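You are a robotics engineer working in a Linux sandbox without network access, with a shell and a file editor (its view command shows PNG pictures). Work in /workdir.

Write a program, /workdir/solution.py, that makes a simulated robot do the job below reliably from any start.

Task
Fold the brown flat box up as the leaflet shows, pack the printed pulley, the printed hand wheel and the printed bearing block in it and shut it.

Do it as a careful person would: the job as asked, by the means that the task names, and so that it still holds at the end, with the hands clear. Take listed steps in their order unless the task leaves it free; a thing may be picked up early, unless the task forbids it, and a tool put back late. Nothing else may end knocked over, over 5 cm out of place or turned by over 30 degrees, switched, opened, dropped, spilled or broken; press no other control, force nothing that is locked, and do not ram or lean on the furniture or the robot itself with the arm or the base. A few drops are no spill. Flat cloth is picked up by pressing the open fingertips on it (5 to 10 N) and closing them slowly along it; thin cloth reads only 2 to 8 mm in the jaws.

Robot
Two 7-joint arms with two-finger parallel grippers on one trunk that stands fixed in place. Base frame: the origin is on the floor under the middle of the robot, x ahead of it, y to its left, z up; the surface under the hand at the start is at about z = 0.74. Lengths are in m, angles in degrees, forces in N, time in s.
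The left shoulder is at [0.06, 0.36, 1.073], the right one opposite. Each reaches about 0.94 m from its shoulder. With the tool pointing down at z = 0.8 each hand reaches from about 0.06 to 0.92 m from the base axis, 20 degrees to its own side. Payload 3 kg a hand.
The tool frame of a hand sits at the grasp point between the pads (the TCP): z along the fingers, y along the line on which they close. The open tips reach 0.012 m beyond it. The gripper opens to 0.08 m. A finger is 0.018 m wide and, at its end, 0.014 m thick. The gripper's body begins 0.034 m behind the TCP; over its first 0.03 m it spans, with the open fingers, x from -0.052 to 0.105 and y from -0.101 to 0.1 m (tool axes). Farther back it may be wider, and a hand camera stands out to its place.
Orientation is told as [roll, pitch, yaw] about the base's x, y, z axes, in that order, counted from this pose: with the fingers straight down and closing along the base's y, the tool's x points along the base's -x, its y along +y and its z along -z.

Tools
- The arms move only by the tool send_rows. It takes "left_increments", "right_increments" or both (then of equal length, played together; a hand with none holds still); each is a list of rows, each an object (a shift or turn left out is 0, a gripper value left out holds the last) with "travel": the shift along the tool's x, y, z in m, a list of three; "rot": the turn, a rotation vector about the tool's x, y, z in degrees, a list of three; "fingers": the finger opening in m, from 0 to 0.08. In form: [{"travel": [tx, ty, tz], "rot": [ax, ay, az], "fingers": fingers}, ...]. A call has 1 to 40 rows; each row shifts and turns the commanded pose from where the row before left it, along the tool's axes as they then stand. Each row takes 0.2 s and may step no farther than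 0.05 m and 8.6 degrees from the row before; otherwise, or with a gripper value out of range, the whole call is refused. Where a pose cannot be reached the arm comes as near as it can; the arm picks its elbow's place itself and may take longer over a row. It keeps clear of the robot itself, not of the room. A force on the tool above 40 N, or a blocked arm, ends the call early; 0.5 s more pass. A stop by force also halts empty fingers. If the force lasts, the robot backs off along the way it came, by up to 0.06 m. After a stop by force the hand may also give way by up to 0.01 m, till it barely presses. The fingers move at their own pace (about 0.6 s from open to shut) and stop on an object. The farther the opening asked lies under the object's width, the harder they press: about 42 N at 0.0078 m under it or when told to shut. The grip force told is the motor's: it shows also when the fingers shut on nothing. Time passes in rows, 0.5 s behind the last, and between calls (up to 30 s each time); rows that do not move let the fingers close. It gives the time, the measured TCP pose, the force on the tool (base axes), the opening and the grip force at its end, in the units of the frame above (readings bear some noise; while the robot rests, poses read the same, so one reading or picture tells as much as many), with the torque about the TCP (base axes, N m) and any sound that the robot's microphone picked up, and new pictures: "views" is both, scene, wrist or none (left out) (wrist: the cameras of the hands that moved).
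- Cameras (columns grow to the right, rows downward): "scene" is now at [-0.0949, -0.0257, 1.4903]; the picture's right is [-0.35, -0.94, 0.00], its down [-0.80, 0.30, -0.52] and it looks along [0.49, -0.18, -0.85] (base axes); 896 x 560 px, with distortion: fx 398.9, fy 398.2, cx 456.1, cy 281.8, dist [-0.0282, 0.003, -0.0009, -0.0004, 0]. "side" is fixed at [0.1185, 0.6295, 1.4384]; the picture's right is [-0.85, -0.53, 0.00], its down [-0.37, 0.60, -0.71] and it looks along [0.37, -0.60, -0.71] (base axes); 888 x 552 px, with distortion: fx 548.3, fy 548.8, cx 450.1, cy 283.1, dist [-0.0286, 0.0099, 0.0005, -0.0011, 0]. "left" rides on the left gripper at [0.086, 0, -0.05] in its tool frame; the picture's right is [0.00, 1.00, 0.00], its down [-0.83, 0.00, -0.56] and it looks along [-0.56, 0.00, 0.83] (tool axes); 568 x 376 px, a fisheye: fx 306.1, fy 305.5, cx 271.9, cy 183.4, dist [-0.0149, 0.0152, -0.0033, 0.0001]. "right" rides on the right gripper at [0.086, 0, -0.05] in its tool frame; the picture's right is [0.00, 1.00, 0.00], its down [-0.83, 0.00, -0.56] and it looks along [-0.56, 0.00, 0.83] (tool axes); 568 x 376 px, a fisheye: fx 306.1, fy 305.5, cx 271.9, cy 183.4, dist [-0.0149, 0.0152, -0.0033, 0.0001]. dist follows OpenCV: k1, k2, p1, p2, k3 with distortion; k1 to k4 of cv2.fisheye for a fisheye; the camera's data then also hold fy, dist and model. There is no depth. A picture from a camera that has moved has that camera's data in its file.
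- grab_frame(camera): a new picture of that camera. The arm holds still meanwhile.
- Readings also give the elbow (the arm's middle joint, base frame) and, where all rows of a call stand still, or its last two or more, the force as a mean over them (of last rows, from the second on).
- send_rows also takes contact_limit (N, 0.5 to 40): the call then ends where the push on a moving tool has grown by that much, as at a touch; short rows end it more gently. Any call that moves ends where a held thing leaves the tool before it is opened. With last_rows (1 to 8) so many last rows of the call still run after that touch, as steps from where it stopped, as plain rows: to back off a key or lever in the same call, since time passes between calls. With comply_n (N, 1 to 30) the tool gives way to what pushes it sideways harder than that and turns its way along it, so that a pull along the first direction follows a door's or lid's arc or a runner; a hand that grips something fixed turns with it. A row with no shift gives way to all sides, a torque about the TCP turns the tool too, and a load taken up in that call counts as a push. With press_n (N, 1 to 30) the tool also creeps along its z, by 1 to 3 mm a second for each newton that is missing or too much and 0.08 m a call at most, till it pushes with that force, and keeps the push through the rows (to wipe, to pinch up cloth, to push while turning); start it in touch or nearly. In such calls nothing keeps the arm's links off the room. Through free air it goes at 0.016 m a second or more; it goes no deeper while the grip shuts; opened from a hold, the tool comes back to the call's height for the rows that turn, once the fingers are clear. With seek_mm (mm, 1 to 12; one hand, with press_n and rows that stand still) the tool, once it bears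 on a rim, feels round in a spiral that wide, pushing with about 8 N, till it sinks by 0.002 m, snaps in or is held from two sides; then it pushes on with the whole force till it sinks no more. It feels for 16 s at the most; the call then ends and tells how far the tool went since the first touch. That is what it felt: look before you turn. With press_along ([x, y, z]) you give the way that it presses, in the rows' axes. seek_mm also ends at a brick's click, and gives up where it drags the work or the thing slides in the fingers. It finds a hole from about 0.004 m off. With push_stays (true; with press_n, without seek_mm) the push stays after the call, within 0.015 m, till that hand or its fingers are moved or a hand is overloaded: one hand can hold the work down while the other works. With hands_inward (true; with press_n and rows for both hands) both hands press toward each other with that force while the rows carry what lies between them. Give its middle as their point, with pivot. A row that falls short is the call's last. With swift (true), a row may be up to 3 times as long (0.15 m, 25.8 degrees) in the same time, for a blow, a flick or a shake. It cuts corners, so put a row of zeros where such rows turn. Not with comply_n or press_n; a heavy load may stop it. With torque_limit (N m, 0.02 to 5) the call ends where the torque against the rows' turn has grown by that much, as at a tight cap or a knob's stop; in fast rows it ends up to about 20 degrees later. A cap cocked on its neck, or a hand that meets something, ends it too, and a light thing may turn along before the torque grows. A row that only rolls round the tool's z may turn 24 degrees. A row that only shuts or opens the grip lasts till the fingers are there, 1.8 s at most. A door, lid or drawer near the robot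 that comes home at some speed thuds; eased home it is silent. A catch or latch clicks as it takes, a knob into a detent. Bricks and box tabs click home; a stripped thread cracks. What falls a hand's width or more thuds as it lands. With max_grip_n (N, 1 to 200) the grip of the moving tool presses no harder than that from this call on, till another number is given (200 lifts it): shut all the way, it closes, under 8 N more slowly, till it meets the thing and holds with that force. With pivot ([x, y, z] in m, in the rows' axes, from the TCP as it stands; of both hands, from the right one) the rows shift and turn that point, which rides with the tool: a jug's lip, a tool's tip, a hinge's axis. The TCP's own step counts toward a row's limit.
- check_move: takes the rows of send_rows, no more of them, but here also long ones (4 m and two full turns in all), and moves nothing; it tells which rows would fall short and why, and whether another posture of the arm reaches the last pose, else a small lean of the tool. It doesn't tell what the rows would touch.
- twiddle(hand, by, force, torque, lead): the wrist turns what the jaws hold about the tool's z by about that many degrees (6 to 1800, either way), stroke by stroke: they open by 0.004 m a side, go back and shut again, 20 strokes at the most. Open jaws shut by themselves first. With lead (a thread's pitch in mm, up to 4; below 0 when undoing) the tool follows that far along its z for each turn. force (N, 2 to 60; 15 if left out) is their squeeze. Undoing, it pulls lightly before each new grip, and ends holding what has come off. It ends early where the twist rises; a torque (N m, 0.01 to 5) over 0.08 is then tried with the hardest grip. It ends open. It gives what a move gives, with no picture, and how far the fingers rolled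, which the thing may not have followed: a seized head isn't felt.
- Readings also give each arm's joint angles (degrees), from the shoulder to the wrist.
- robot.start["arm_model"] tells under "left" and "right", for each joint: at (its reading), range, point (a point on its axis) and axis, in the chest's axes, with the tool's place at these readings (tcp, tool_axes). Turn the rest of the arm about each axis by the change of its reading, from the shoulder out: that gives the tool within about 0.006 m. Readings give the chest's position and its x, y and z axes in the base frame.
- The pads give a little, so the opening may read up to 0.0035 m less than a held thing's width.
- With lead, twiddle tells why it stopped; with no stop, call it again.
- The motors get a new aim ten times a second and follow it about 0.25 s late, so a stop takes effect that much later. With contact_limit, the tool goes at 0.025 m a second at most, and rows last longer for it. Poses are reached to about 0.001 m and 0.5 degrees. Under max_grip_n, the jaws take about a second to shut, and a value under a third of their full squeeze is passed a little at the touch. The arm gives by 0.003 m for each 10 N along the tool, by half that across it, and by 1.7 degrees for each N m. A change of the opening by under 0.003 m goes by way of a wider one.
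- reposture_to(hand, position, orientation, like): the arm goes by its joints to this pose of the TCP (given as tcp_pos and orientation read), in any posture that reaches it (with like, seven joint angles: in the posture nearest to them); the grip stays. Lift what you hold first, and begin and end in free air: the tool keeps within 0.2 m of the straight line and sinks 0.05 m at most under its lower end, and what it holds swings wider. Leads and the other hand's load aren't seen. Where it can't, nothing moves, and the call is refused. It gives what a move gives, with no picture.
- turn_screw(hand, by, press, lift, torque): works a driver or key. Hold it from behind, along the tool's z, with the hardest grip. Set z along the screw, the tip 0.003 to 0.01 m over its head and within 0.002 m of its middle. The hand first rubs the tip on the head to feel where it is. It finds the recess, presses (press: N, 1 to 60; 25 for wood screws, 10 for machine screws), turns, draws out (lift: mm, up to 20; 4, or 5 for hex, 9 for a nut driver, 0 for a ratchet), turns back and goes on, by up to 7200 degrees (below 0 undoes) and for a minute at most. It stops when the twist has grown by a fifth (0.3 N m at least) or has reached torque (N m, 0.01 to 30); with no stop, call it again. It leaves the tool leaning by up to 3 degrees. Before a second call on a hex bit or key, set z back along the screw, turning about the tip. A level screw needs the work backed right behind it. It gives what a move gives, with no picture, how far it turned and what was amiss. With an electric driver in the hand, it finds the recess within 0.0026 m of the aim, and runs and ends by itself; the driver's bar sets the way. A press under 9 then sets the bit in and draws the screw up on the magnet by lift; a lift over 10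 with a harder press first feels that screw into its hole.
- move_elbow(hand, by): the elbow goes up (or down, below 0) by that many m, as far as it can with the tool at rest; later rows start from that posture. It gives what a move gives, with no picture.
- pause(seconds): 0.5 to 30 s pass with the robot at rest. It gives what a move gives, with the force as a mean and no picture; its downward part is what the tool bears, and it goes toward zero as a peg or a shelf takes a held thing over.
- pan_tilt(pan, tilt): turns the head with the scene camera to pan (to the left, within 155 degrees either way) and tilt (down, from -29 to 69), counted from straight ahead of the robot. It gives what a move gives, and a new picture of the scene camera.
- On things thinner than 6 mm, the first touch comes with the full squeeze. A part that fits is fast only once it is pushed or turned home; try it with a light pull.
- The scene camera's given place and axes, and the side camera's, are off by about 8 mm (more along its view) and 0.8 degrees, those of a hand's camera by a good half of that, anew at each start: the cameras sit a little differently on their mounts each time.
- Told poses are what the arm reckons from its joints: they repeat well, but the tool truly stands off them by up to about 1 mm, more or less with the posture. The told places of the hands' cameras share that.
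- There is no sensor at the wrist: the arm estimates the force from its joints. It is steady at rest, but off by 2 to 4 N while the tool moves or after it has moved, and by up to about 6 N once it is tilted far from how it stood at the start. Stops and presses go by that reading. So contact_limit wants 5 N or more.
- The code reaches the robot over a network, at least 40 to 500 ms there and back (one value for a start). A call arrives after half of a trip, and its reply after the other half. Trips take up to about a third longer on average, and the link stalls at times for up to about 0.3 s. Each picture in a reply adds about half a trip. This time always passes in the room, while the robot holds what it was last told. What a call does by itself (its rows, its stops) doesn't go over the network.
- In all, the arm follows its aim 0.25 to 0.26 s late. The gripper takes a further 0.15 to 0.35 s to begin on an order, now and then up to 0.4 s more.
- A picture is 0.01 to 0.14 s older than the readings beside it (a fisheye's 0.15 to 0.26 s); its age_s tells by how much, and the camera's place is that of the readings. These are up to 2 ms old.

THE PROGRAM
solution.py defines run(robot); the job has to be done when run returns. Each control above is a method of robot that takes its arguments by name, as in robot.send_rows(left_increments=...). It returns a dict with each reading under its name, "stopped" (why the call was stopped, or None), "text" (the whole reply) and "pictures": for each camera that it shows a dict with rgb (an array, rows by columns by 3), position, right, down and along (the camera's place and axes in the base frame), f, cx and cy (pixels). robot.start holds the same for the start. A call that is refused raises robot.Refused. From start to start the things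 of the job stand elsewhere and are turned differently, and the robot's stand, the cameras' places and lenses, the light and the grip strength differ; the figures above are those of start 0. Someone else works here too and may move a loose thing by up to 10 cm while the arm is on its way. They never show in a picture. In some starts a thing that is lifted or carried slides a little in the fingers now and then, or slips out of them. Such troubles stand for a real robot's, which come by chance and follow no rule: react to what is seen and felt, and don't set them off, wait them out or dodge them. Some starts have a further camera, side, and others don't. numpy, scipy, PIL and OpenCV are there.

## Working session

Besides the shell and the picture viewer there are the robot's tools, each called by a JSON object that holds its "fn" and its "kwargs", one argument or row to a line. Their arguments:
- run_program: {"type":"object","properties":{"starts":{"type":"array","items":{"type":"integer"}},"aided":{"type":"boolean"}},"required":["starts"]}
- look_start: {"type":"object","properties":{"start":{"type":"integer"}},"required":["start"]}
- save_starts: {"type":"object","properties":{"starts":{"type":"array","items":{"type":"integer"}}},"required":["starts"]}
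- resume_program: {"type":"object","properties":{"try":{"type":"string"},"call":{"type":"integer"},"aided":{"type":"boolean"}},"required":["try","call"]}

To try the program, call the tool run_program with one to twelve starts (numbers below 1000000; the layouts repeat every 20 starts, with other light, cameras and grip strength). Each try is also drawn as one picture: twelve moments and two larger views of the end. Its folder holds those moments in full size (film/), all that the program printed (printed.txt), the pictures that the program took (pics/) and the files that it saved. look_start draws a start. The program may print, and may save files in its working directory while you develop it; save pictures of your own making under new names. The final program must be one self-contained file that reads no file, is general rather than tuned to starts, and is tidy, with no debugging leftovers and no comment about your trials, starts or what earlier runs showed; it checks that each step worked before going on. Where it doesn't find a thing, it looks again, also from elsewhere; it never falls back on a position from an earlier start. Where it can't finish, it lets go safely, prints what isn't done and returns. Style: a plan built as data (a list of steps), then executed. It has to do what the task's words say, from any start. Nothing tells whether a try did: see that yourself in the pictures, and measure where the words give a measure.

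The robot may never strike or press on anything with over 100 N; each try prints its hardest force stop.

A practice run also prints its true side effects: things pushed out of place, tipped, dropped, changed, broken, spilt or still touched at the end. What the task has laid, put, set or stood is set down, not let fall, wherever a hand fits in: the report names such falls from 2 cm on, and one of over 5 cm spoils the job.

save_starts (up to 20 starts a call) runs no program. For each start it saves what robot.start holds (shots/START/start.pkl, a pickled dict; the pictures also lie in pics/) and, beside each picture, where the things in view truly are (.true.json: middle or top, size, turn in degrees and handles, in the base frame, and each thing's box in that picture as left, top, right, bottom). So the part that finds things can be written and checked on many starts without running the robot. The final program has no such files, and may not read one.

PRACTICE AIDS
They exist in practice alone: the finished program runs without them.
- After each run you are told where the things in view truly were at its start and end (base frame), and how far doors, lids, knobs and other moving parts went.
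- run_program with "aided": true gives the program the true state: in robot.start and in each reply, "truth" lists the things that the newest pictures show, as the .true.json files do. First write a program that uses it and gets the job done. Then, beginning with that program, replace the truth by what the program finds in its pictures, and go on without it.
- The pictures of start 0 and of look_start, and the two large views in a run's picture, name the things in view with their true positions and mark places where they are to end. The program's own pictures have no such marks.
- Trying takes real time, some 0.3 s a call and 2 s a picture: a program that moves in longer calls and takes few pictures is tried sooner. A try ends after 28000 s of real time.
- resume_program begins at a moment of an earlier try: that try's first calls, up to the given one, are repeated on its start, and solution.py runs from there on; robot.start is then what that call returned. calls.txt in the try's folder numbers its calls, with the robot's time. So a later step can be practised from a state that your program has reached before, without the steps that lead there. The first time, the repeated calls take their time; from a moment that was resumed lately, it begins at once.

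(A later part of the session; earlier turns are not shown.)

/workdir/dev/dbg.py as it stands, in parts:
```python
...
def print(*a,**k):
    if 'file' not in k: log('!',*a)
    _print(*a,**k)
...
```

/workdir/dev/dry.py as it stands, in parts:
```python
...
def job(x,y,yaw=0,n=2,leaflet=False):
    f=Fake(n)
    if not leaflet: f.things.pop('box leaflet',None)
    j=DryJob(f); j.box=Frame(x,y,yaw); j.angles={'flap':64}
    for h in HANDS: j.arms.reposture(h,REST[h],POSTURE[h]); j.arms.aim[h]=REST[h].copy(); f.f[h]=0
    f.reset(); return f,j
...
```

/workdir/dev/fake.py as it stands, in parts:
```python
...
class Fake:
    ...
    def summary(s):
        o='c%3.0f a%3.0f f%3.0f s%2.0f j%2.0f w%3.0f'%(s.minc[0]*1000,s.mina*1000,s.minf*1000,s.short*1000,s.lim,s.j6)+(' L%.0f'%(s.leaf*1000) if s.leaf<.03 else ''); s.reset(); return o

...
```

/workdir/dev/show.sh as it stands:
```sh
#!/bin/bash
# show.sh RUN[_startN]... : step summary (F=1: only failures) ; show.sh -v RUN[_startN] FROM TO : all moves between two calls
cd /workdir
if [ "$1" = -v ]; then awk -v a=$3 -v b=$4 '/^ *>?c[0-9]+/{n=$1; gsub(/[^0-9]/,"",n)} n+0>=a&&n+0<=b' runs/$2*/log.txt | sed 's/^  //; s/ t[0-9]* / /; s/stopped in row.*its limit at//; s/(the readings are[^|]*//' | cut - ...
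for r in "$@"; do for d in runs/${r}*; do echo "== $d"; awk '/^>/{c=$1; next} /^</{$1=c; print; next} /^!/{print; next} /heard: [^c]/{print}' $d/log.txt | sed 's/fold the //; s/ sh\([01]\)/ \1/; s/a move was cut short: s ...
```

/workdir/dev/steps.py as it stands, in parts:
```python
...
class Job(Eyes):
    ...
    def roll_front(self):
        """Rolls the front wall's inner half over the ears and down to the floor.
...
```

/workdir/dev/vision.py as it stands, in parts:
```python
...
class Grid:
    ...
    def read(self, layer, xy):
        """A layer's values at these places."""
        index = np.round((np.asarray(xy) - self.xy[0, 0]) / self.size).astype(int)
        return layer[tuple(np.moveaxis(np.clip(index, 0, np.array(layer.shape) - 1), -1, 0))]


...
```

```bash
cd /workdir && python3 - <<'P'
import cv2,glob,numpy as np
a=cv2.imread('runs/049_start25/v267_right.png')[100:340,100:460]
b=cv2.imread('runs/049_start25/v278_right.png')[100:340,100:460]
im=np.hstack([a,b]).astype(float); im=np.clip(255*(im/255)**0.6,0,255).astype(np.uint8)
cv2.imwrite('/tmp/a.png',cv2.resize(im,None,fx=2,fy=2,interpolation=cv2.INTER_CUBIC))
P
ls runs/049_start25 | head -80 | tr '\n' ' '; ls runs/049_start25/film
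```

```text
calls.txt film film.png log.txt pics printed.txt solution.py state.jsonl text.txt v004_scene.pkl v004_scene.png v007_right.pkl v007_right.png v010_right.pkl v010_right.png v013_right.pkl v013_right.png v015_scene.pkl v015_scene.png v017_scene.pkl v017_scene.png v052_scene.pkl v052_scene.png v055_right.pkl v055_right.png v058_scene.pkl v058_scene.png v066_scene.pkl v066_scene.png v069_right.pkl v069_right.png v072_scene.pkl v072_scene.png v107_scene.pkl v107_scene.png v110_right.pkl v110_right.png v114_scene.pkl v114_scene.png v127_scene.pkl v127_scene.png v130_right.pkl v130_right.png v135_scene.pkl v135_scene.png v147_scene.pkl v147_scene.png v150_right.pkl v150_right.png v154_scene.pkl v154_scene.png v167_scene.pkl v167_scene.png v170_right.pkl v170_right.png v175_scene.pkl v175_scene.png v189_scene.pkl v189_scene.png v192_right.pkl v192_right.png v196_scene.pkl v196_scene.png v220_scene.pkl v220_scene.png v223_right.pkl v223_right.png v227_scene.pkl v227_scene.png v259_scene.pkl v259_scene.png v262_right.pkl v262_right.png v267_right.pkl v267_right.png v275_scene.pkl v275_scene.png v278_right.pkl v278_right.png v287_scene.pkl 00_0s.png
01_27s.png
02_65s.png
03_94s.png
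04_121s.png
05_181s.png
06_233s.png
07_300s.png
08_398s.png
09_437s.png
10_491s.png
11_521s.png
```

View /tmp/a.png

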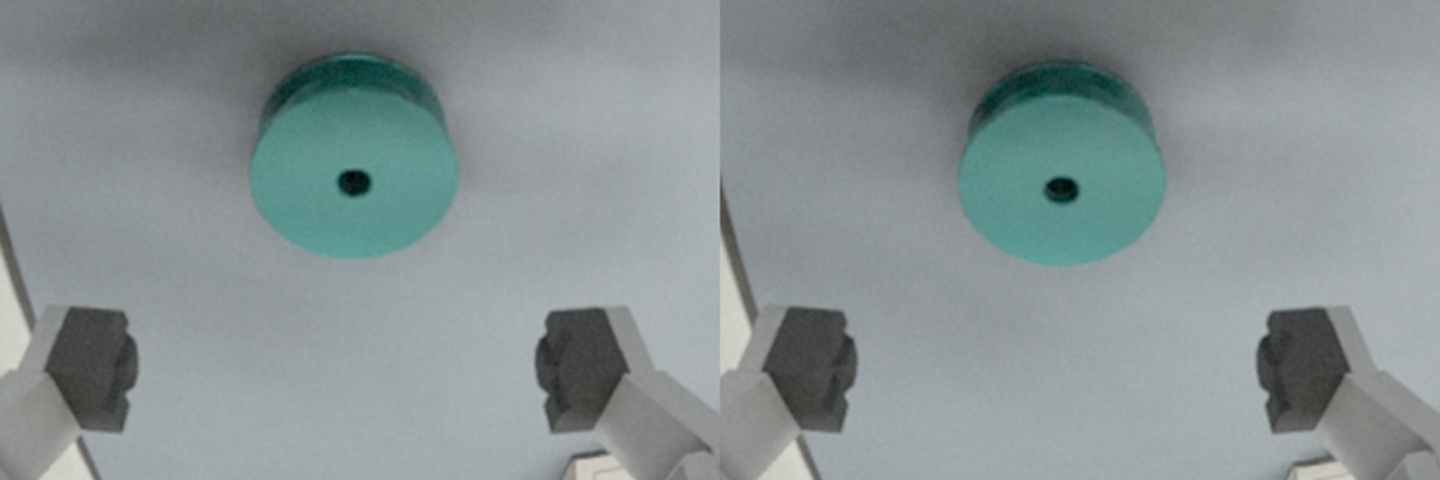

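```bash
cd /workdir && W=190 dev/show.sh -v 049_start22 270 300; echo; W=190 dev/show.sh -v 049_start31 220 245; echo;  W=190 dev/show.sh -v 049_start20 220 232
```

```text
c270 rest R[76.9 -429.4 220.0] e[1.0 0.3 0.0] F[0 -1 -1]  | 
< ok raise the front wall sh0.78 (0.437 0.123 5) err[0 -2] -0.2 
>c270 roll the front wall over and lock it
c271 roll_front L[-35.3 47.7 29.5] e[-0.3 -0.3 -0.5] F[0 2 0] R[0.8 -234.6 48.3] e[0.8 0.4 -1.0] F[-1 -0 -2] w24.0  | box=[0 -2 0] y-0 t0
c273 pin L[-34.8 48.2 9.0] e[0.2 0.2 -0.1] F[-0 2 0]  | 
c274 pin L[-34.7 47.9 4.7] e[3.1 -1.2 7.5] F[1 -0 21]  | 
c275 pin L[-34.7 47.9 4.5] e[3.1 0.1 8.9] F[-0 5 25]  | 
c276 roll_front R[-0.0 -100.4 76.5] e[-0.0 -1.1 -0.4] F[2 -4 0] w23.1  | Lfe=108 Ls=79 Rfe=108 Rs=79 fw=93 in=10 top=12
c277 roll_front R[0.4 -88.6 69.6] e[0.4 -0.7 0.7] F[-1 -4 3] w23.3  | Lfe=115 Rfe=114 fw=94 in=12 top=29
c278 roll_front R[0.4 -83.2 62.6] e[0.4 -0.4 0.7] F[-1 -2 5] w24.0  | Lfe=114 Rfe=113 top=43
c279 roll_front R[0.5 -89.4 60.6] e[0.5 1.4 2.7] F[-2 2 8] w24.9  | Lfe=95 Rfe=95 fw=86 top=54
c280 roll_front R[0.3 -87.1 54.5] e[0.3 1.8 4.5] F[-3 2 11] w25.5  | Lfe=98 Ls=84 Rfe=99 Rs=83 top=70
c281 roll_front R[0.5 -87.2 47.2] e[0.5 0.6 4.3] F[1 1 10] w25.3  | Lfe=96 Ls=90 Rfe=96 Rs=90 fw=85 in=12 top=90
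c282 roll_front R[0.3 -86.5 50.1] e[0.3 0.4 0.2] F[1 -1 3] w25.3  | Lfe=91 Ls=88 Rfe=92 Rs=88 fw=86 in=7 top=85
c283 roll_front R[0.5 -85.0 47.1] e[0.5 0.4 3.2] F[-0 -2 8] w25.5  | Lfe=92 Ls=89 Rfe=93 Rs=89 fw=88 in=9 top=90
c284 rest L[146.5 365.1 219.8] e[0.4 -0.5 -0.2] F[1 2 0]  | Lfe=91 Rfe=92 Rs=90 top=94
c286 roll_front R[0.4 -78.4 40.7] e[0.4 0.4 1.3] F[-1 -2 3] w36.3  | Lfe=91 fw=90 in=8
c287 roll_front R[0.4 -77.2 35.9] e[0.4 0.4 1.6] F[0 -1 6] w36.5  | Ls=90 Rfe=91 in=19 top=98
c288 roll_front R[0.2 -76.1 27.4] e[0.2 0.5 1.4] F[-2 1 4] w37.4  | Lfe=90 Rfe=90 in=34
c289 roll_front R[-0.5 -79.7 21.0] e[0.0 0.0 0.0] F[-0 -1 1] w25.3 STOP stopped in row 3 (right hand): the held thing left the tool; the commanded pose is now the measured one | box=[-0 0 2]
c290 roll_front R[0.8 -80.3 19.1] e[0.8 0.2 2.1] F[-2 -3 5] w25.5  | box=[1 0 0] y-0 t0
c291 roll_front R[1.4 -81.7 15.8] e[1.4 1.9 3.8] F[2 1 6] w24.0  | box=[0 -1 0] y-0 t0 fw=90 in=61
c292 grip_card R[1.1 -86.9 15.9] e[1.1 2.6 3.9] F[0 3 8] w22.0  | Lbe=87 box=[0 -5 0] y1 t0 fw=89 in=66 top=94
! roll the front wall over and lock it: the jaws did not close on the card as they should
c293 let_go R[1.4 -87.5 16.3] e[0.4 -0.6 0.4] F[-1 0 0] w67.3  | Lfe=86 Ls=84 Rbe=88 Rfe=86 Rs=84 box=[0 -12 0] y1 t0 fw=66 in=41 top=64
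c294 let_go L[146.1 365.9 229.9] e[0.2 -0.1 -0.2] F[0 2 0] R[0.8 -86.5 142.7] e[-0.3 0.4 -3.2] F[-1 -1 -0] w67.3  | Lfe=83 Rfe=82 Rs=83 box=[-1 -6 0] y-0 t0 fw=53 in=37 top=57
c295 rest L[146.3 365.6 220.1] e[0.2 0.0 0.1] F[1 2 -1] R[72.2 -429.0 222.4] e[-1.7 2.2 2.4] F[-1 0 -2]  | 
c298 view R[26.2 -74.8 175.6] e[-0.0 1.4 -4.4] F[1 -0 -0] w79.6  | 

c220 rest R[65.3 -428.3 220.0] e[-0.0 -0.1 0.0] F[1 2 1]  | 
< ok raise the front wall sh0.81 (0.443 0.121 6) err[2 -1] -0.8 
>c220 roll the front wall over and lock it
c221 roll_front L[-34.3 48.0 28.5] e[0.7 0.0 -1.5] F[0 1 2] R[-0.5 -234.1 28.1] e[-0.5 0.9 -0.9] F[-1 1 1] w24.0  | box=[2 0 0] y-1 t0 fw=31
c223 pin L[-34.2 47.9 9.8] e[0.8 -0.1 0.7] F[-1 0 -0]  | 
c224 pin L[-34.8 48.2 4.4] e[3.0 -1.0 7.3] F[2 0 17]  | box=[2 -1 0] y0 t0
c225 pin L[-34.8 48.1 4.2] e[2.9 -0.6 9.7] F[-1 2 26]  | 
c226 roll_front R[0.4 -99.4 77.6] e[0.4 -0.2 0.8] F[1 1 1] w24.0  | Lfe=88 Ls=79 Rfe=88 Rs=79 fw=82 in=6 top=37
c227 roll_front R[0.4 -87.5 70.7] e[0.4 0.4 1.8] F[1 1 4] w24.0  | Lfe=90 Rfe=90 fw=86 in=12 top=42
c228 roll_front R[0.4 -82.6 64.2] e[0.4 0.3 2.2] F[2 1 6] w24.8  | Lfe=91 Rfe=91 fw=87 in=23
c229 roll_front R[0.6 -89.1 61.1] e[0.6 1.8 3.1] F[0 3 8] w25.2  | Lfe=88 Ls=80 Rfe=88 Rs=80 fw=84 in=24 top=45
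c230 roll_front R[0.4 -86.6 54.9] e[0.4 2.2 4.9] F[0 3 12] w25.6  | fw=85 in=48 top=40
c231 roll_front R[0.5 -85.9 49.8] e[0.5 1.9 6.8] F[-2 5 16] w26.0  | Ls=81 Rs=81 fw=86 in=70 top=33
c232 roll_front R[0.6 -86.2 51.5] e[0.6 0.7 1.6] F[2 1 3] w24.8  | fw=86 in=63 top=38
c233 roll_front R[0.6 -84.7 47.7] e[0.6 0.7 3.7] F[-1 0 10] w24.8  | Lfe=89 Ls=82 Rfe=89 Rs=82 fw=87 in=70 top=40
c234 rest L[145.0 366.7 218.3] e[0.7 0.1 -1.7] F[2 0 -1]  | in=71 top=43
c236 roll_front R[0.2 -78.7 41.0] e[0.2 0.1 1.6] F[-0 1 4] w36.0  | Lfe=92 Ls=83 Rfe=92 box=[2 0 0] y0 t0 fw=89 in=68
c237 roll_front R[0.4 -77.4 36.3] e[0.4 0.2 2.0] F[-1 -0 7] w36.0  | Lfe=89 Rfe=89 Rs=84 fw=88 in=83 top=41
c238 roll_front R[1.4 -75.5 30.9] e[1.4 1.1 4.9] F[-0 -1 10] w36.4  | Lfe=91 Ls=84 Rfe=91 fw=90 in=93 top=39
c239 roll_front R[1.8 -79.1 24.7] e[1.8 1.4 7.7] F[-4 -1 18] w30.8  | Lfe=90 Ls=85 Rfe=90 Rs=85 box=[2 -1 0] y0 t0 in=104
c240 roll_front R[2.1 -83.3 16.9] e[2.1 0.3 4.9] F[0 -2 11] w23.6  | Ls=86 Rs=86 box=[1 -2 0] y0 t0 in=111 top=47
c241 grip_card R[1.1 -89.0 13.2] e[1.1 0.5 1.2] F[-1 -1 4] w8.8  | Ls=88 Rs=88 box=[2 0 1] y0 t0 fw=90 in=121 top=58
c242 roll_front R[1.1 -88.9 13.1] e[1.1 0.6 1.1] F[-1 0 4] w9.2  | box=[1 0 1] y0 t0 in=120
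c243 roll_front R[1.6 -89.1 9.8] e[1.6 0.4 7.8] F[-3 -4 19] w9.6  | box=[2 -1 1] y0 t0 in=119 top=60
c244 roll_front R[0.6 -89.9 11.4] e[0.6 -0.4 -0.6] F[-0 0 0] w9.2  | box=[1 -1 2] y0 t0 top=60
c245 roll_front R[0.9 -89.7 12.7] e[0.9 -0.2 0.7] F[-1 1 1] w50.4  | Lfe=85 Ls=84 Rfe=85 Rs=84 box=[-0 -7 0] y0 t0 fw=65 in=77 top=33

c220 rest R[111.6 -464.6 220.4] e[0.8 0.2 0.4] F[-0 0 -0]  | 
< ok raise the front wall sh0.84 (0.390 0.152 6) err[1 0] -0.1 
>c220 roll the front wall over and lock it
c221 roll_front L[-37.4 50.0 30.0] e[-2.4 2.0 -0.0] F[-0 -0 3] R[0.3 -235.2 28.1] e[0.3 -0.2 0.2] F[-0 -0 0] w24.0  | box=[1 0 1] y-0 t0 fw=29
c223 pin L[-34.4 48.0 8.6] e[0.6 -0.0 -0.5] F[0 1 2]  | 
c224 pin L[-34.7 47.7 4.6] e[3.0 -1.4 7.4] F[3 1 24]  | box=[1 0 0] y-0 t0
c225 pin L[-34.7 47.7 4.6] e[2.2 -0.7 8.2] F[0 0 26]  | 
c226 pin L[-34.7 47.7 4.5] e[2.2 0.3 8.3] F[0 6 30]  | 
c227 roll_front R[0.4 -99.7 76.9] e[0.4 -0.5 0.0] F[-1 -3 0] w23.9  | Lfe=87 Ls=80 Rfe=87 Rs=79 fw=80 in=6 top=42
c228 roll_front R[0.2 -98.9 76.7] e[0.2 -11.0 7.8] F[-0 -2 0] w24.0  right hand out of reach, approached as far as the arm can: row 2 (row 2: the arm would meet the other arm; short by 0.003
! roll the front wall over and lock it: a move was cut short: out of reach
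c229 let_go L[-35.3 48.8 125.7] e[-0.6 1.3 -8.8] F[1 1 1] R[0.2 -98.8 198.4] e[-0.1 0.1 -1.6] F[-1 0 -0] w24.0  | Lfe=81 Rfe=80 box=[1 56 0] y-0 t0 fw=40 in=1 top=26
c230 rest L[195.9 331.2 207.1] e[0.1 1.7 -12.9] F[-1 -0 1] R[112.1 -466.4 217.8] e[0.9 -0.4 -2.2] F[-1 -1 -0]  | 
```

```bash
cd /workdir && cat runs/029*/log.txt | cut -c1-190 | head -40; echo; cat runs/030*/log.txt | cut -c1-190 | head -40
```

```text
c173 t307 down R[-19.3 -89.9 14.1] e[0.7 -0.4 0.1] F[1 -0 0] w29.9  | Lbe=87 Lfe=90 Ls=88 Rbe=86 Rfe=90 Rs=88 box=[2 -2 1] y0 t0 fw=90 in=106 top=70
c174 t308 w15 R[-19.5 -90.4 13.9] e[0.5 -0.9 -0.1] F[1 -1 0] w15.0  | 
c175 t310 w10.5 R[-19.5 -90.3 13.9] e[0.5 -0.8 -0.1] F[1 -1 0] w11.5  | box=[2 -3 1] y0 t0
c176 t311  R[-19.5 -90.3 14.0] e[0.5 -0.8 0.0] F[1 -1 0] w11.5  | 
69.8 106.7
c177 t312 press R[-19.2 -90.0 12.2] e[0.8 -0.5 3.2] F[-0 -3 8] w11.5  | box=[2 -3 0] y0 t0
69.9 106.8
c178 t313 press R[-19.3 -90.1 9.9] e[0.7 -0.6 3.9] F[0 -4 9] w11.7  | box=[2 -3 1] y0 t0
70.0 106.8
c179 t314 press R[-19.1 -90.1 9.9] e[0.9 -0.6 6.9] F[-2 -6 16] w11.7  | 
70.0 106.8
c180 t315 pinch R[-19.2 -90.5 10.0] e[0.0 0.0 0.0] F[0 -2 2] w9.2 STOP stopped in row 1 (right hand): the force on the tool passed its limit at 40 N (the readings are from after the | box=[2

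c167 t299 pinch R[0.3 -90.6 12.1] e[0.3 -1.1 0.1] F[-0 -1 2] w10.1  | Lbe=88 Lfe=90 Ls=88 Rbe=87 Rfe=90 Rs=88 box=[2 -3 1] y0 t0 fw=90 in=109 top=70
     89.8 69.6 109.1 22.0
c168 t301 g14 R[0.2 -90.6 11.8] e[0.2 -1.1 -0.2] F[-1 -1 1] w9.2  | box=[1 -2 1] y0 t0 top=71
     89.9 71.0 109.2 18.1
c169 t302 g9 R[0.2 -90.6 11.7] e[0.2 -1.1 -0.3] F[-0 -1 1] w9.2  | 
     89.9 71.0 109.1 18.4
c170 t304 g6 R[0.2 -90.6 11.7] e[0.2 -1.1 -0.3] F[-0 -1 1] w9.2  | 
     89.9 71.0 109.1 18.3
c171 t305 press R[0.1 -90.1 11.3] e[0.1 -0.6 3.3] F[-3 -3 8] w9.2  | box=[2 -2 1] y0 t0
     89.9 71.1 109.0 18.1
c172 t306 press R[0.5 -89.9 11.3] e[0.5 -0.4 6.3] F[-5 -5 14] w9.2  | 
     89.9 71.2 108.9 18.9
c173 t307 press R[0.8 -89.6 11.0] e[0.8 -0.1 9.0] F[-5 -7 20] w9.2  | box=[2 -1 1] y0 t0 in=107 top=73
     90.0 72.9 107.3 18.7
c174 t308 ease R[0.1 -90.8 11.6] e[0.1 -1.3 -0.4] F[0 -1 0] w9.2  | box=[2 -3 1] y0 t0 in=107
     89.8 73.6 106.6 18.6
c175 t309 open R[0.3 -89.8 13.2] e[0.3 -0.3 -0.8] F[0 -1 -0] w49.5  | in=105 top=74
     89.7 74.2 104.7 0.1
c176 t311 up R[0.3 -90.4 100.0] e[0.3 -0.9 0.0] F[-0 -1 0] w49.5  | 
     89.7 74.2 104.7 0.0
c178 t315 peek R[0.4 -30.9 79.3] e[0.4 -0.9 -0.7] F[1 -1 1] w79.6  | 
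c179 t318 rest R[76.2 -437.6 218.8] e[0.4 -1.7 -1.2] F[-0 -0 -0]  | 
```

```bash
cd /workdir && for r in 049_start20 049_start22 049_start25 049_start31; do echo $r; awk '/^-- /{c=$2} /right_gripper_width/{w=$2} /right_grasp_force/{if($2>8) printf "c%s w%.1f F%s; ",c,w*1000,$2}' runs/$r/text.txt | cut -c1-900; echo; done
```

```text
049_start20
c1 w0.0 F21.0; c2 w0.0 F21.0; c13 w0.0 F23.0; c15 w0.0 F23.0; c17 w0.0 F22.9; c18 w0.0 F22.5; c19 w0.0 F23.2; c20 w0.0 F22.5; c21 w0.0 F22.6; c22 w0.0 F22.8; c23 w0.0 F23.3; c24 w0.0 F22.9; c25 w0.0 F23.4; c26 w0.0 F22.4; c27 w0.0 F22.8; c28 w0.0 F22.2; c29 w0.0 F22.6; c30 w0.0 F22.1; c31 w0.0 F22.7; c32 w0.0 F23.2; c33 w0.0 F22.5; c34 w0.0 F23.1; c35 w0.0 F22.6; c36 w0.0 F22.9; c37 w0.0 F22.4; c38 w0.0 F22.7; c39 w0.0 F23.2; c40 w0.0 F22.6; c41 w0.0 F23.0; c42 w0.0 F22.4; c43 w0.0 F22.7; c44 w0.0 F22.5; c45 w0.0 F23.0; c46 w0.0 F22.9; c47 w0.0 F22.1; c48 w0.0 F22.7; c49 w0.0 F22.8; c50 w0.0 F23.0; c55 w0.0 F22.7; c56 w0.0 F22.6; c60 w2.7 F29.3; c61 w2.7 F28.9; c64 w0.0 F23.1; c65 w0.0 F22.6; c70 w0.0 F22.9; c71 w0.0 F22.7; c72 w0.0 F22.7; c74 w0.0 F22.8; c75 w0.0 F22.9; c76 w0.0 F22.9; c77 w0.0 F22.6; c78 w0.0 F23.4; c79 w0.0 F22.4; c80 w0.0 F22.2; c81 w0.0 F22.1; c82 w0.0 F22.4; c83 w0

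049_start22
c1 w0.0 F16.5; c2 w0.0 F16.9; c3 w0.0 F16.5; c14 w0.0 F16.1; c16 w0.0 F16.5; c18 w0.0 F16.1; c19 w0.0 F16.8; c20 w0.0 F16.6; c21 w0.0 F16.8; c22 w0.0 F16.7; c23 w0.0 F16.3; c24 w0.0 F16.9; c25 w0.0 F16.2; c26 w0.0 F16.6; c27 w0.0 F16.1; c28 w0.0 F16.3; c29 w0.0 F16.4; c30 w0.0 F16.6; c31 w0.0 F16.6; c32 w0.0 F16.7; c33 w0.0 F16.6; c34 w0.0 F16.5; c35 w0.0 F16.6; c36 w0.0 F16.8; c37 w0.0 F16.4; c38 w0.0 F16.1; c39 w0.0 F16.7; c40 w0.0 F16.5; c41 w0.0 F16.1; c42 w0.0 F16.1; c43 w0.0 F17.0; c44 w0.0 F16.6; c45 w0.0 F16.3; c46 w0.0 F17.1; c47 w0.0 F16.8; c48 w0.0 F16.5; c49 w0.0 F16.8; c54 w0.0 F15.7; c58 w2.9 F20.7; c59 w2.9 F21.5; c62 w0.0 F16.3; c67 w0.0 F16.3; c68 w0.0 F16.0; c70 w0.0 F16.7; c71 w0.0 F16.6; c72 w0.0 F16.8; c73 w0.0 F15.8; c74 w0.0 F15.8; c75 w0.0 F16.0; c76 w0.0 F16.9; c77 w0.0 F16.2; c78 w0.0 F16.4; c79 w0.0 F16.3; c80 w0.0 F16.1; c81 w0.0 F16.5; c82 w0.0 F16.6; c83 w0.

049_start25
c1 w0.0 F26.2; c2 w0.0 F25.5; c3 w0.0 F25.7; c14 w0.0 F25.3; c16 w0.0 F25.8; c18 w0.0 F24.9; c19 w0.0 F25.1; c20 w0.0 F26.0; c21 w0.0 F25.8; c22 w0.0 F25.5; c23 w0.0 F25.4; c24 w0.0 F24.9; c25 w0.0 F25.6; c26 w0.0 F25.3; c27 w0.0 F26.1; c28 w0.0 F25.7; c29 w0.0 F25.6; c30 w0.0 F25.6; c31 w0.0 F25.5; c32 w0.0 F25.8; c33 w0.0 F25.5; c34 w0.0 F26.1; c35 w0.0 F25.6; c36 w0.0 F25.9; c37 w0.0 F25.9; c38 w0.0 F26.1; c39 w0.0 F25.3; c40 w0.0 F25.5; c41 w0.0 F26.0; c42 w0.0 F25.3; c43 w0.0 F25.9; c44 w0.0 F25.2; c45 w0.0 F25.5; c46 w0.0 F26.0; c47 w0.0 F25.8; c48 w0.0 F25.8; c49 w0.0 F25.8; c50 w0.0 F26.2; c51 w0.0 F25.4; c56 w0.0 F25.5; c60 w2.5 F33.1; c61 w2.5 F33.3; c64 w0.0 F26.5; c65 w0.0 F26.1; c70 w0.0 F25.3; c71 w0.0 F25.2; c73 w0.0 F26.2; c74 w0.0 F25.7; c75 w0.0 F25.2; c76 w0.0 F25.6; c77 w0.0 F25.1; c78 w0.0 F26.0; c79 w0.0 F25.2; c80 w0.0 F25.2; c81 w0.0 F25.9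; c82 w0.0 F26.1; c83 w0.

049_start31
c1 w0.0 F19.8; c2 w0.0 F19.7; c13 w0.0 F19.6; c15 w0.0 F19.4; c17 w0.0 F20.4; c18 w0.0 F20.1; c19 w0.0 F19.9; c20 w0.0 F19.3; c21 w0.0 F19.4; c22 w0.0 F19.9; c23 w0.0 F19.5; c24 w0.0 F19.5; c25 w0.0 F19.6; c26 w0.0 F19.6; c27 w0.0 F19.5; c28 w0.0 F19.3; c29 w0.0 F19.7; c30 w0.0 F19.3; c31 w0.0 F19.8; c32 w0.0 F20.0; c33 w0.0 F19.3; c34 w0.0 F19.6; c35 w0.0 F19.6; c36 w0.0 F19.6; c37 w0.0 F19.5; c38 w0.0 F19.6; c39 w0.0 F19.7; c40 w0.0 F19.2; c41 w0.0 F20.2; c42 w0.0 F19.3; c43 w0.0 F20.1; c44 w0.0 F18.9; c45 w0.0 F19.8; c46 w0.0 F20.1; c47 w0.0 F20.0; c48 w0.0 F19.2; c49 w0.0 F19.8; c50 w0.0 F19.7; c55 w0.0 F17.3; c59 w2.8 F25.1; c60 w2.8 F24.5; c63 w0.0 F19.8; c64 w0.0 F19.3; c69 w0.0 F17.4; c70 w0.0 F17.6; c71 w0.0 F17.3; c73 w0.0 F17.9; c74 w0.0 F17.8; c75 w0.0 F17.3; c76 w0.0 F17.4; c77 w0.0 F17.2; c78 w0.0 F17.6; c79 w0.0 F17.7; c80 w0.0 F17.2; c81 w0.0 F17.8; c82 w0.0 F17.1; c83 w0
```

```bash
cd /workdir && for r in 049_start22 049_start25 049_start31; do echo $r; awk '/^-- /{c=$2} /right_gripper_width/{w=$2} /right_grasp_force/{if($2>3 && w>0.001) printf "c%s w%.1f F%s; ",c,w*1000,$2}' runs/$r/text.txt | cut -c1-1100; echo; done
```

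```text
049_start22
c58 w2.9 F20.7; c59 w2.9 F21.5; c115 w2.6 F20.8; c116 w2.9 F21.0; c117 w2.9 F20.5; c118 w2.9 F21.5; c136 w2.6 F20.8; c137 w2.6 F21.3; c138 w2.6 F21.2; c139 w2.6 F21.1; c155 w2.6 F21.2; c156 w2.6 F21.0; c157 w2.6 F21.2; c158 w2.6 F20.9; c280 w25.5 F3.2; c288 w37.4 F4.1; c289 w25.3 F3.2; c291 w24.0 F7.0; c292 w22.0 F20.9; 

049_start25
c60 w2.5 F33.1; c61 w2.5 F33.3; c119 w2.5 F33.3; c120 w2.5 F32.1; c121 w2.5 F32.8; c122 w2.5 F32.7; c140 w2.5 F32.8; c141 w2.5 F33.2; c142 w2.5 F32.9; c143 w2.5 F32.9; c159 w2.5 F33.2; c160 w2.5 F32.8; c161 w2.8 F32.7; c162 w2.5 F32.9; c235 w25.3 F4.4; c236 w25.3 F4.0; c238 w25.1 F3.1; c240 w24.8 F3.3; c246 w9.0 F32.7; c247 w9.2 F7.7; c248 w9.4 F7.9; c249 w9.4 F7.8; c270 w46.5 F33.3; c281 w46.5 F32.8; 

049_start31
c59 w2.8 F25.1; c60 w2.8 F24.5; c117 w2.4 F24.5; c118 w2.8 F25.0; c119 w2.8 F25.3; c120 w2.4 F25.1; c138 w2.4 F25.5; c139 w2.8 F25.1; c140 w2.8 F25.0; c141 w2.8 F24.7; c157 w2.8 F25.0; c158 w2.4 F24.9; c159 w2.4 F25.2; c160 w2.4 F25.1; c230 w25.6 F3.9; c231 w26.0 F5.3; c239 w30.8 F10.9; c240 w23.6 F5.3; c241 w8.8 F24.9; c242 w9.2 F6.6; c243 w9.6 F6.5; c244 w9.2 F5.8; 
```

```bash
cd /workdir && nproc && cat dev/fake.py && python3 - <<'P'
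exec(open('dev/dry.py').read())
for x,y in ((.39,.152),(.36,.28),(.36,.02),(.46,.12),(.5,.28),(.5,.02)):
  for yaw in (0,6):
    f,j=job(x,y,yaw); j.angles={'front':42}; j.roll_front(); print(x,y,yaw,f.summary())
P
```

```text
2
"""offline dry run: kinematics, arm-arm clearance"""
import sys,pickle,json,numpy as np
sys.path.insert(0,'/workdir/dev')
from kin import *
R0=np.diag([-1.,1,-1])
class Refused(Exception): pass
CT=np.load('/workdir/dev/ctrl.npy').reshape(3,7,4)
def fore_hand(h,q):
    p,R,P,A=ARM[h].fk(q); W=P[4]; a5=A[4]*np.sign(A[4]@(W-P[3])); M=np.c_[a5,A[5],np.cross(a5,A[5])]
    return W+CT[:,:3,:3]@M.T,p+CT[:,3:,:3]@R.T
def ctrl_gap(G):
    return np.mean(np.minimum(*[(np.linalg.norm(G[a][0][:,:,None]-G[b][1][:,None],axis=3)-CT[:,:3,3,None]-CT[:,None,3:,3]).min((1,2)) for a,b in(('left','right'),('right','left'))]))
class Fake:
    Refused=Refused
    def __init__(s,n):
        s.start=pickle.load(open(f'/workdir/shots/{n}/start.pkl','rb')); s.q={};s.p={};s.R={};s.f={}
        T={}
        import glob
        for f in glob.glob(f'/workdir/shots/{n}/pics/*.true.json'):
            for t in json.load(open(f))['things']: T[t['name']]=t
        s.things=T; s.start['truth']=list(T.values())
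        for h in('left','right'):
            s.q[h]=np.array(s.start[h+'_joint angles']); s.p[h]=np.array(s.start[h+'_tcp_pos']); s.R[h]=Rot.from_euler('xyz',s.start[h+'_orientation'],degrees=True).as_matrix()@R0; s.f[h]=0.08
        s.t=0; s.reset(); s.S={h:ARM[h].spheres(s.q[h],0.08) for h in s.q}
    def reset(s): s.minc=(9,0,0); s.mina=9; s.minf=9; s.j6=99; s.sw=0; s.short=0; s.lim=99; s.leaf=9
    def reply(s):
        pass
        r={'clock':s.t,'stopped':None,'text':'','pictures':{c:None for c in('scene','side','left','right')}}
        for h in s.q:
            r[h+'_tcp_pos']=s.p[h].tolist(); r[h+'_orientation']=Rot.from_matrix(s.R[h]@R0).as_euler('xyz',degrees=True).tolist(); r[h+'_gripper_width']=s.f[h]; r[h+'_ft_force']=[0,0,0]; r[h+'_grasp_force']=0; r[h+'_ft_torque']=[0,0,0]; r[h+'_joint angles']=s.q[h].tolist()
        return r
    def leaflet_gap(s,S):
        t=s.things.get('box leaflet')
        if not t: return 9
        a=np.radians(t['yaw']); d=S[:,:2]-t['centre'][:2]; u=d@[np.cos(a),np.sin(a)]; v=d@[-np.sin(a),np.cos(a)]; z=S[:,2]-0.74
        # v: toward the back; sloping face from (-.0965,0) to (+.0965,.265)
        n=np.array([-.265,.193])/np.hypot(.265,.193); face=(v+.0965)*n[0]+z*n[1]
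        return (np.max([face,np.abs(u)-.21,z-.265,-.0965-v],0)-S[:,3]).min()
    def send_rows(s,left_increments=None,right_increments=None,**kw):
        rows={h:r for h,r in(('left',left_increments),('right',right_increments)) if r}
        n=len(next(iter(rows.values()))); assert 1<=n<=40
        for k in range(n):
            for h,r in rows.items():
                row=r[k]; tr=np.array(row.get('travel',[0,0,0.])); ro=np.array(row.get('rot',[0,0,0.]))
                assert np.linalg.norm(tr)<=.05 and np.linalg.norm(ro)<=8.6
                s.p[h]=s.p[h]+s.R[h]@tr; s.R[h]=s.R[h]@Rot.from_rotvec(ro,degrees=True).as_matrix(); s.f[h]=row.get('fingers',s.f[h])
                if row:
                    s.q[h],e,er=ARM[h].ik(s.q[h],s.p[h],s.R[h]); s.short=max(s.short,e+er*.003); s.S[h]=ARM[h].spheres(s.q[h],s.f[h])
                    m=np.minimum(s.q[h]-ARM[h].rng[:,0],ARM[h].rng[:,1]-s.q[h]); s.lim=min(s.lim,m.min()); s.j6=min(s.j6,s.q[h][5]); s.leaf=min(s.leaf,s.leaflet_gap(s.S[h]))
            c=clearance(s.S['left'],s.S['right'])
            if c[0]<s.minc[0]: s.minc=(c[0],c[1],c[2],s.S['left'][c[1],2]-.74)
            NH=len(hand_spheres(0)); L,Rr=s.S['left'],s.S['right']
            s.mina=min(s.mina,clearance(L[:-NH],Rr)[0],clearance(L,Rr[:-NH])[0])
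            G={h:fore_hand(h,s.q[h]) for h in s.q}
            s.minf=min(s.minf,ctrl_gap(G))
            s.t+=.2
        s.t+=.8
        return s.reply()
    def reposture_to(s,hand,position,orientation,like):
        h=hand; s.p[h]=np.array(position); s.R[h]=Rot.from_euler('xyz',orientation,degrees=True).as_matrix()@R0
        s.q[h]=ARM[h].ik(like,s.p[h],s.R[h],100)[0]; s.S[h]=ARM[h].spheres(s.q[h],s.f[h]); s.t+=3; return s.reply()
    def pause(s,seconds): s.t+=seconds; return s.reply()
    def grab_frame(s,camera): return s.reply()
    def pan_tilt(s,pan,tilt): return s.reply()
    def summary(s):
        o='c%3.0f a%3.0f f%3.0f s%2.0f j%2.0f w%3.0f'%(s.minc[0]*1000,s.mina*1000,s.minf*1000,s.short*1000,s.lim,s.j6)+(' L%.0f'%(s.leaf*1000) if s.leaf<.03 else ''); s.reset(); return o

def nominal(h,p,sw,axes_of):
    from scipy.optimize import least_squares
    R=axes_of(p); tcp=p[:3]-0.012*R[:,2]; A=ARM[h]; s=1 if h=='left' else -1
    q=np.array([0,20,0,120,0,50,-90.])
    for w in np.linspace(0,sw,4):
        def res(q):
            pc,Rc,P,_=A.fk(q); S=P[1]; W=P[4]; E=P[3]; u=(W-S)/np.linalg.norm(W-S); e=E-S; e-=u*(e@u); e/=np.linalg.norm(e)
            lat=np.cross([0,0,1],u); lat/=np.linalg.norm(lat)
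            return np.r_[pc-tcp,Rot.from_matrix(R@Rc.T).as_rotvec(),0.3*(s*e@lat-np.sin(np.radians(w)))]
        q=least_squares(res,q+.01,x_scale=50,diff_step=1e-4).x
    return q.round(0)
0.39 0.152 0 c 39 a 39 f 28 s 0 j12 w -4
0.39 0.152 6 c 39 a 39 f 29 s 0 j11 w -0
0.36 0.28 0 c 39 a 39 f -9 s 0 j 3 w  1
0.36 0.28 6 c 39 a 39 f-11 s 0 j 1 w  4
0.36 0.02 0 c 39 a 39 f 36 s 0 j 6 w-12
0.36 0.02 6 c 39 a 39 f 32 s 0 j10 w -4
0.46 0.12 0 c 39 a 39 f 45 s 0 j26 w  3
0.46 0.12 6 c 39 a 39 f 49 s 0 j24 w  8
0.5 0.28 0 c 39 a 39 f 16 s 0 j27 w 14
0.5 0.28 6 c 39 a 39 f 21 s 0 j26 w 19
0.5 0.02 0 c 39 a 39 f 50 s 0 j29 w  8
0.5 0.02 6 c 39 a 39 f 45 s 0 j32 w 14
```

```bash
cd /workdir && awk '/^-- 22[0-9] /{print $1,$2,$3} /^-- /{c=$2} c>=220&&c<=228&&/joint angles|out of reach/' runs/049_start20/text.txt | cut -c1-330; python3 - <<'P'
exec(open('dev/dry.py').read())
TRACE=True
f,j=job(.39,.152,6); j.angles={'front':42}; j.roll_front()
P
```

```text
-- 220 send_rows
left_joint angles: [9.9, 1.2, -25.9, 133.1, 0.8, 45.7, -106.4]
right_joint angles: [-3.7, -1.2, 10.6, 135.8, 0.2, 45.5, -83.4]
-- 221 send_rows
left_joint angles: [33.1, 11.2, -2.3, 159.4, 44.8, 19.9, -97.2]
right_joint angles: [18.1, 22.0, 15.9, 144.2, -22.0, 15.8, 47.9]
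-- 222 grab_frame
-- 223 send_rows
left_joint angles: [31.3, 16.4, 0.5, 156.9, 50.6, 17.5, -101.9]
right_joint angles: [18.1, 22.0, 15.8, 144.2, -22.0, 15.8, 47.9]
-- 224 send_rows
left_joint angles: [30.7, 17.4, 1.5, 156.6, 52.2, 16.4, -103.3]
right_joint angles: [18.1, 22.0, 15.8, 144.2, -22.0, 15.8, 47.9]
-- 225 send_rows
left_joint angles: [30.7, 17.4, 1.4, 156.6, 52.0, 16.6, -103.1]
right_joint angles: [18.1, 22.0, 15.8, 144.2, -22.0, 15.8, 47.9]
-- 226 send_rows
left_joint angles: [31.0, 17.4, 1.2, 156.5, 51.6, 16.6, -102.6]
right_joint angles: [18.1, 22.0, 15.8, 144.2, -22.0, 15.8, 47.9]
-- 227 send_rows
left_joint angles: [31.0, 17.4, 1.2, 156.5, 51.6, 16.5, -102.5]
right_joint angles: [-1.0, 30.5, 45.0, 140.2, -0.9, 3.8, 32.4]
-- 228 send_rows
left_joint angles: [31.0, 17.4, 1.2, 156.5, 51.6, 16.5, -102.5]
right_joint angles: [-0.9, 30.6, 44.9, 140.1, -0.9, 3.7, 32.4]
right hand out of reach, approached as far as the arm can: row 2 (row 2: the arm would meet the other arm; short by 0.003 m and 0.0 degrees)
-- 229 send_rows
approach:730     c157 a157 f126 s 0 j11 w 17 (np.int64(34), np.int64(110)) l[  8  12  20 160  34  17 -89] r[ 24  18  12 146 -13  17  41]
pin:6            c158 a158 f125 s 0 j15 w 12 (np.int64(34), np.int64(110)) l[  7  18  21 159  35  12 -91]
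roll_front:904   c 57 a 57 f 32 s 0 j30 w  4 (np.int64(34), np.int64(106)) r[  2  29  44 140  14   4  21]
roll_front:906   c 45 a 45 f 29 s 0 j36 w  3 (np.int64(34), np.int64(106)) r[  6  30  41 138  13   3  22]
roll_front:906   c 39 a 39 f 31 s 0 j35 w  2 (np.int64(34), np.int64(106)) r[  8  32  40 138  13   2  22]
roll_front:906   c 47 a 47 f 37 s 0 j35 w  2 (np.int64(34), np.int64(106)) r[  7  32  41 138  13   2  21]
roll_front:906   c 45 a 45 f 40 s 0 j34 w  1 (np.int64(34), np.int64(106)) r[  8  33  39 138  12   1  21]
roll_front:906   c 45 a 45 f 44 s 0 j33 w  0 (np.int64(34), np.int64(106)) r[  9  35  38 137  12   0  21]
roll_front:906   c 43 a 43 f 39 s 0 j34 w  1 (np.int64(34), np.int64(106)) r[  8  33  39 137  12   1  21]
roll_front:906   c 42 a 42 f 42 s 0 j33 w  0 (np.int64(34), np.int64(106)) r[  9  34  38 137  12   0  21]
rest:562         c 45 a 51 f 64 s 0 j11 w 18 (np.int64(75), np.int64(106)) l[ -15    1   -1  133    0   46 -106]
roll_front:912   c323 a323 f334 s 0 j33 w -0 (np.int64(0), np.int64(29)) r[ 11  35  37 136  12   0  22]
roll_front:912   c296 a296 f325 s 0 j39 w  6 (np.int64(0), np.int64(29)) r[ 37  29  14 131   9  12  34]
roll_front:912   c279 a279 f295 s 0 j45 w 18 (np.int64(0), np.int64(29)) r[ 52  31   0 125   0  24  46]
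roll_front:912   c284 a284 f303 s 0 j48 w 23 (np.int64(0), np.int64(29)) r[ 52  32   0 126   0  23  46]
roll_front:912   c287 a287 f307 s 0 j48 w 22 (np.int64(0), np.int64(24)) r[ 52  32   0 126   0  22  46]
grip_card:12     c291 a291 f312 s 0 j47 w 22 (np.int64(0), np.int64(24)) r[ 51  32   0 127   0  22  45]
roll_front:915   c291 a291 f312 s 0 j47 w 22 (np.int64(0), np.int64(24)) r[ 51  32   0 127   0  22  45]
roll_front:916   c292 a292 f315 s 0 j48 w 20 (np.int64(0), np.int64(24)) r[ 51  33   0 126   0  20  45]
roll_front:917   c291 a291 f312 s 0 j47 w 21 (np.int64(0), np.int64(24)) r[ 51  32   0 127   0  21  45]
roll_front:918   c291 a291 f312 s 0 j47 w 21 (np.int64(0), np.int64(24)) r[ 51  32   0 127   0  21  45]
roll_front:919   c279 a279 f274 s 0 j45 w 23 (np.int64(0), np.int64(29)) r[ 51  20   0 129   0  32  45]
latch_front:925  c280 a280 f271 s 0 j45 w 27 (np.int64(0), np.int64(29)) r[ 37  26  13 128 -13  27 -36]
latch_front:926  c301 a301 f294 s 0 j47 w 26 (np.int64(0), np.int64(29)) r[ 38  28  13 127 -13  26 -35]
latch_front:928  c296 a296 f283 s 0 j46 w 27 (np.int64(0), np.int64(29)) r[ 37  24  14 128 -12  29 -36]
```

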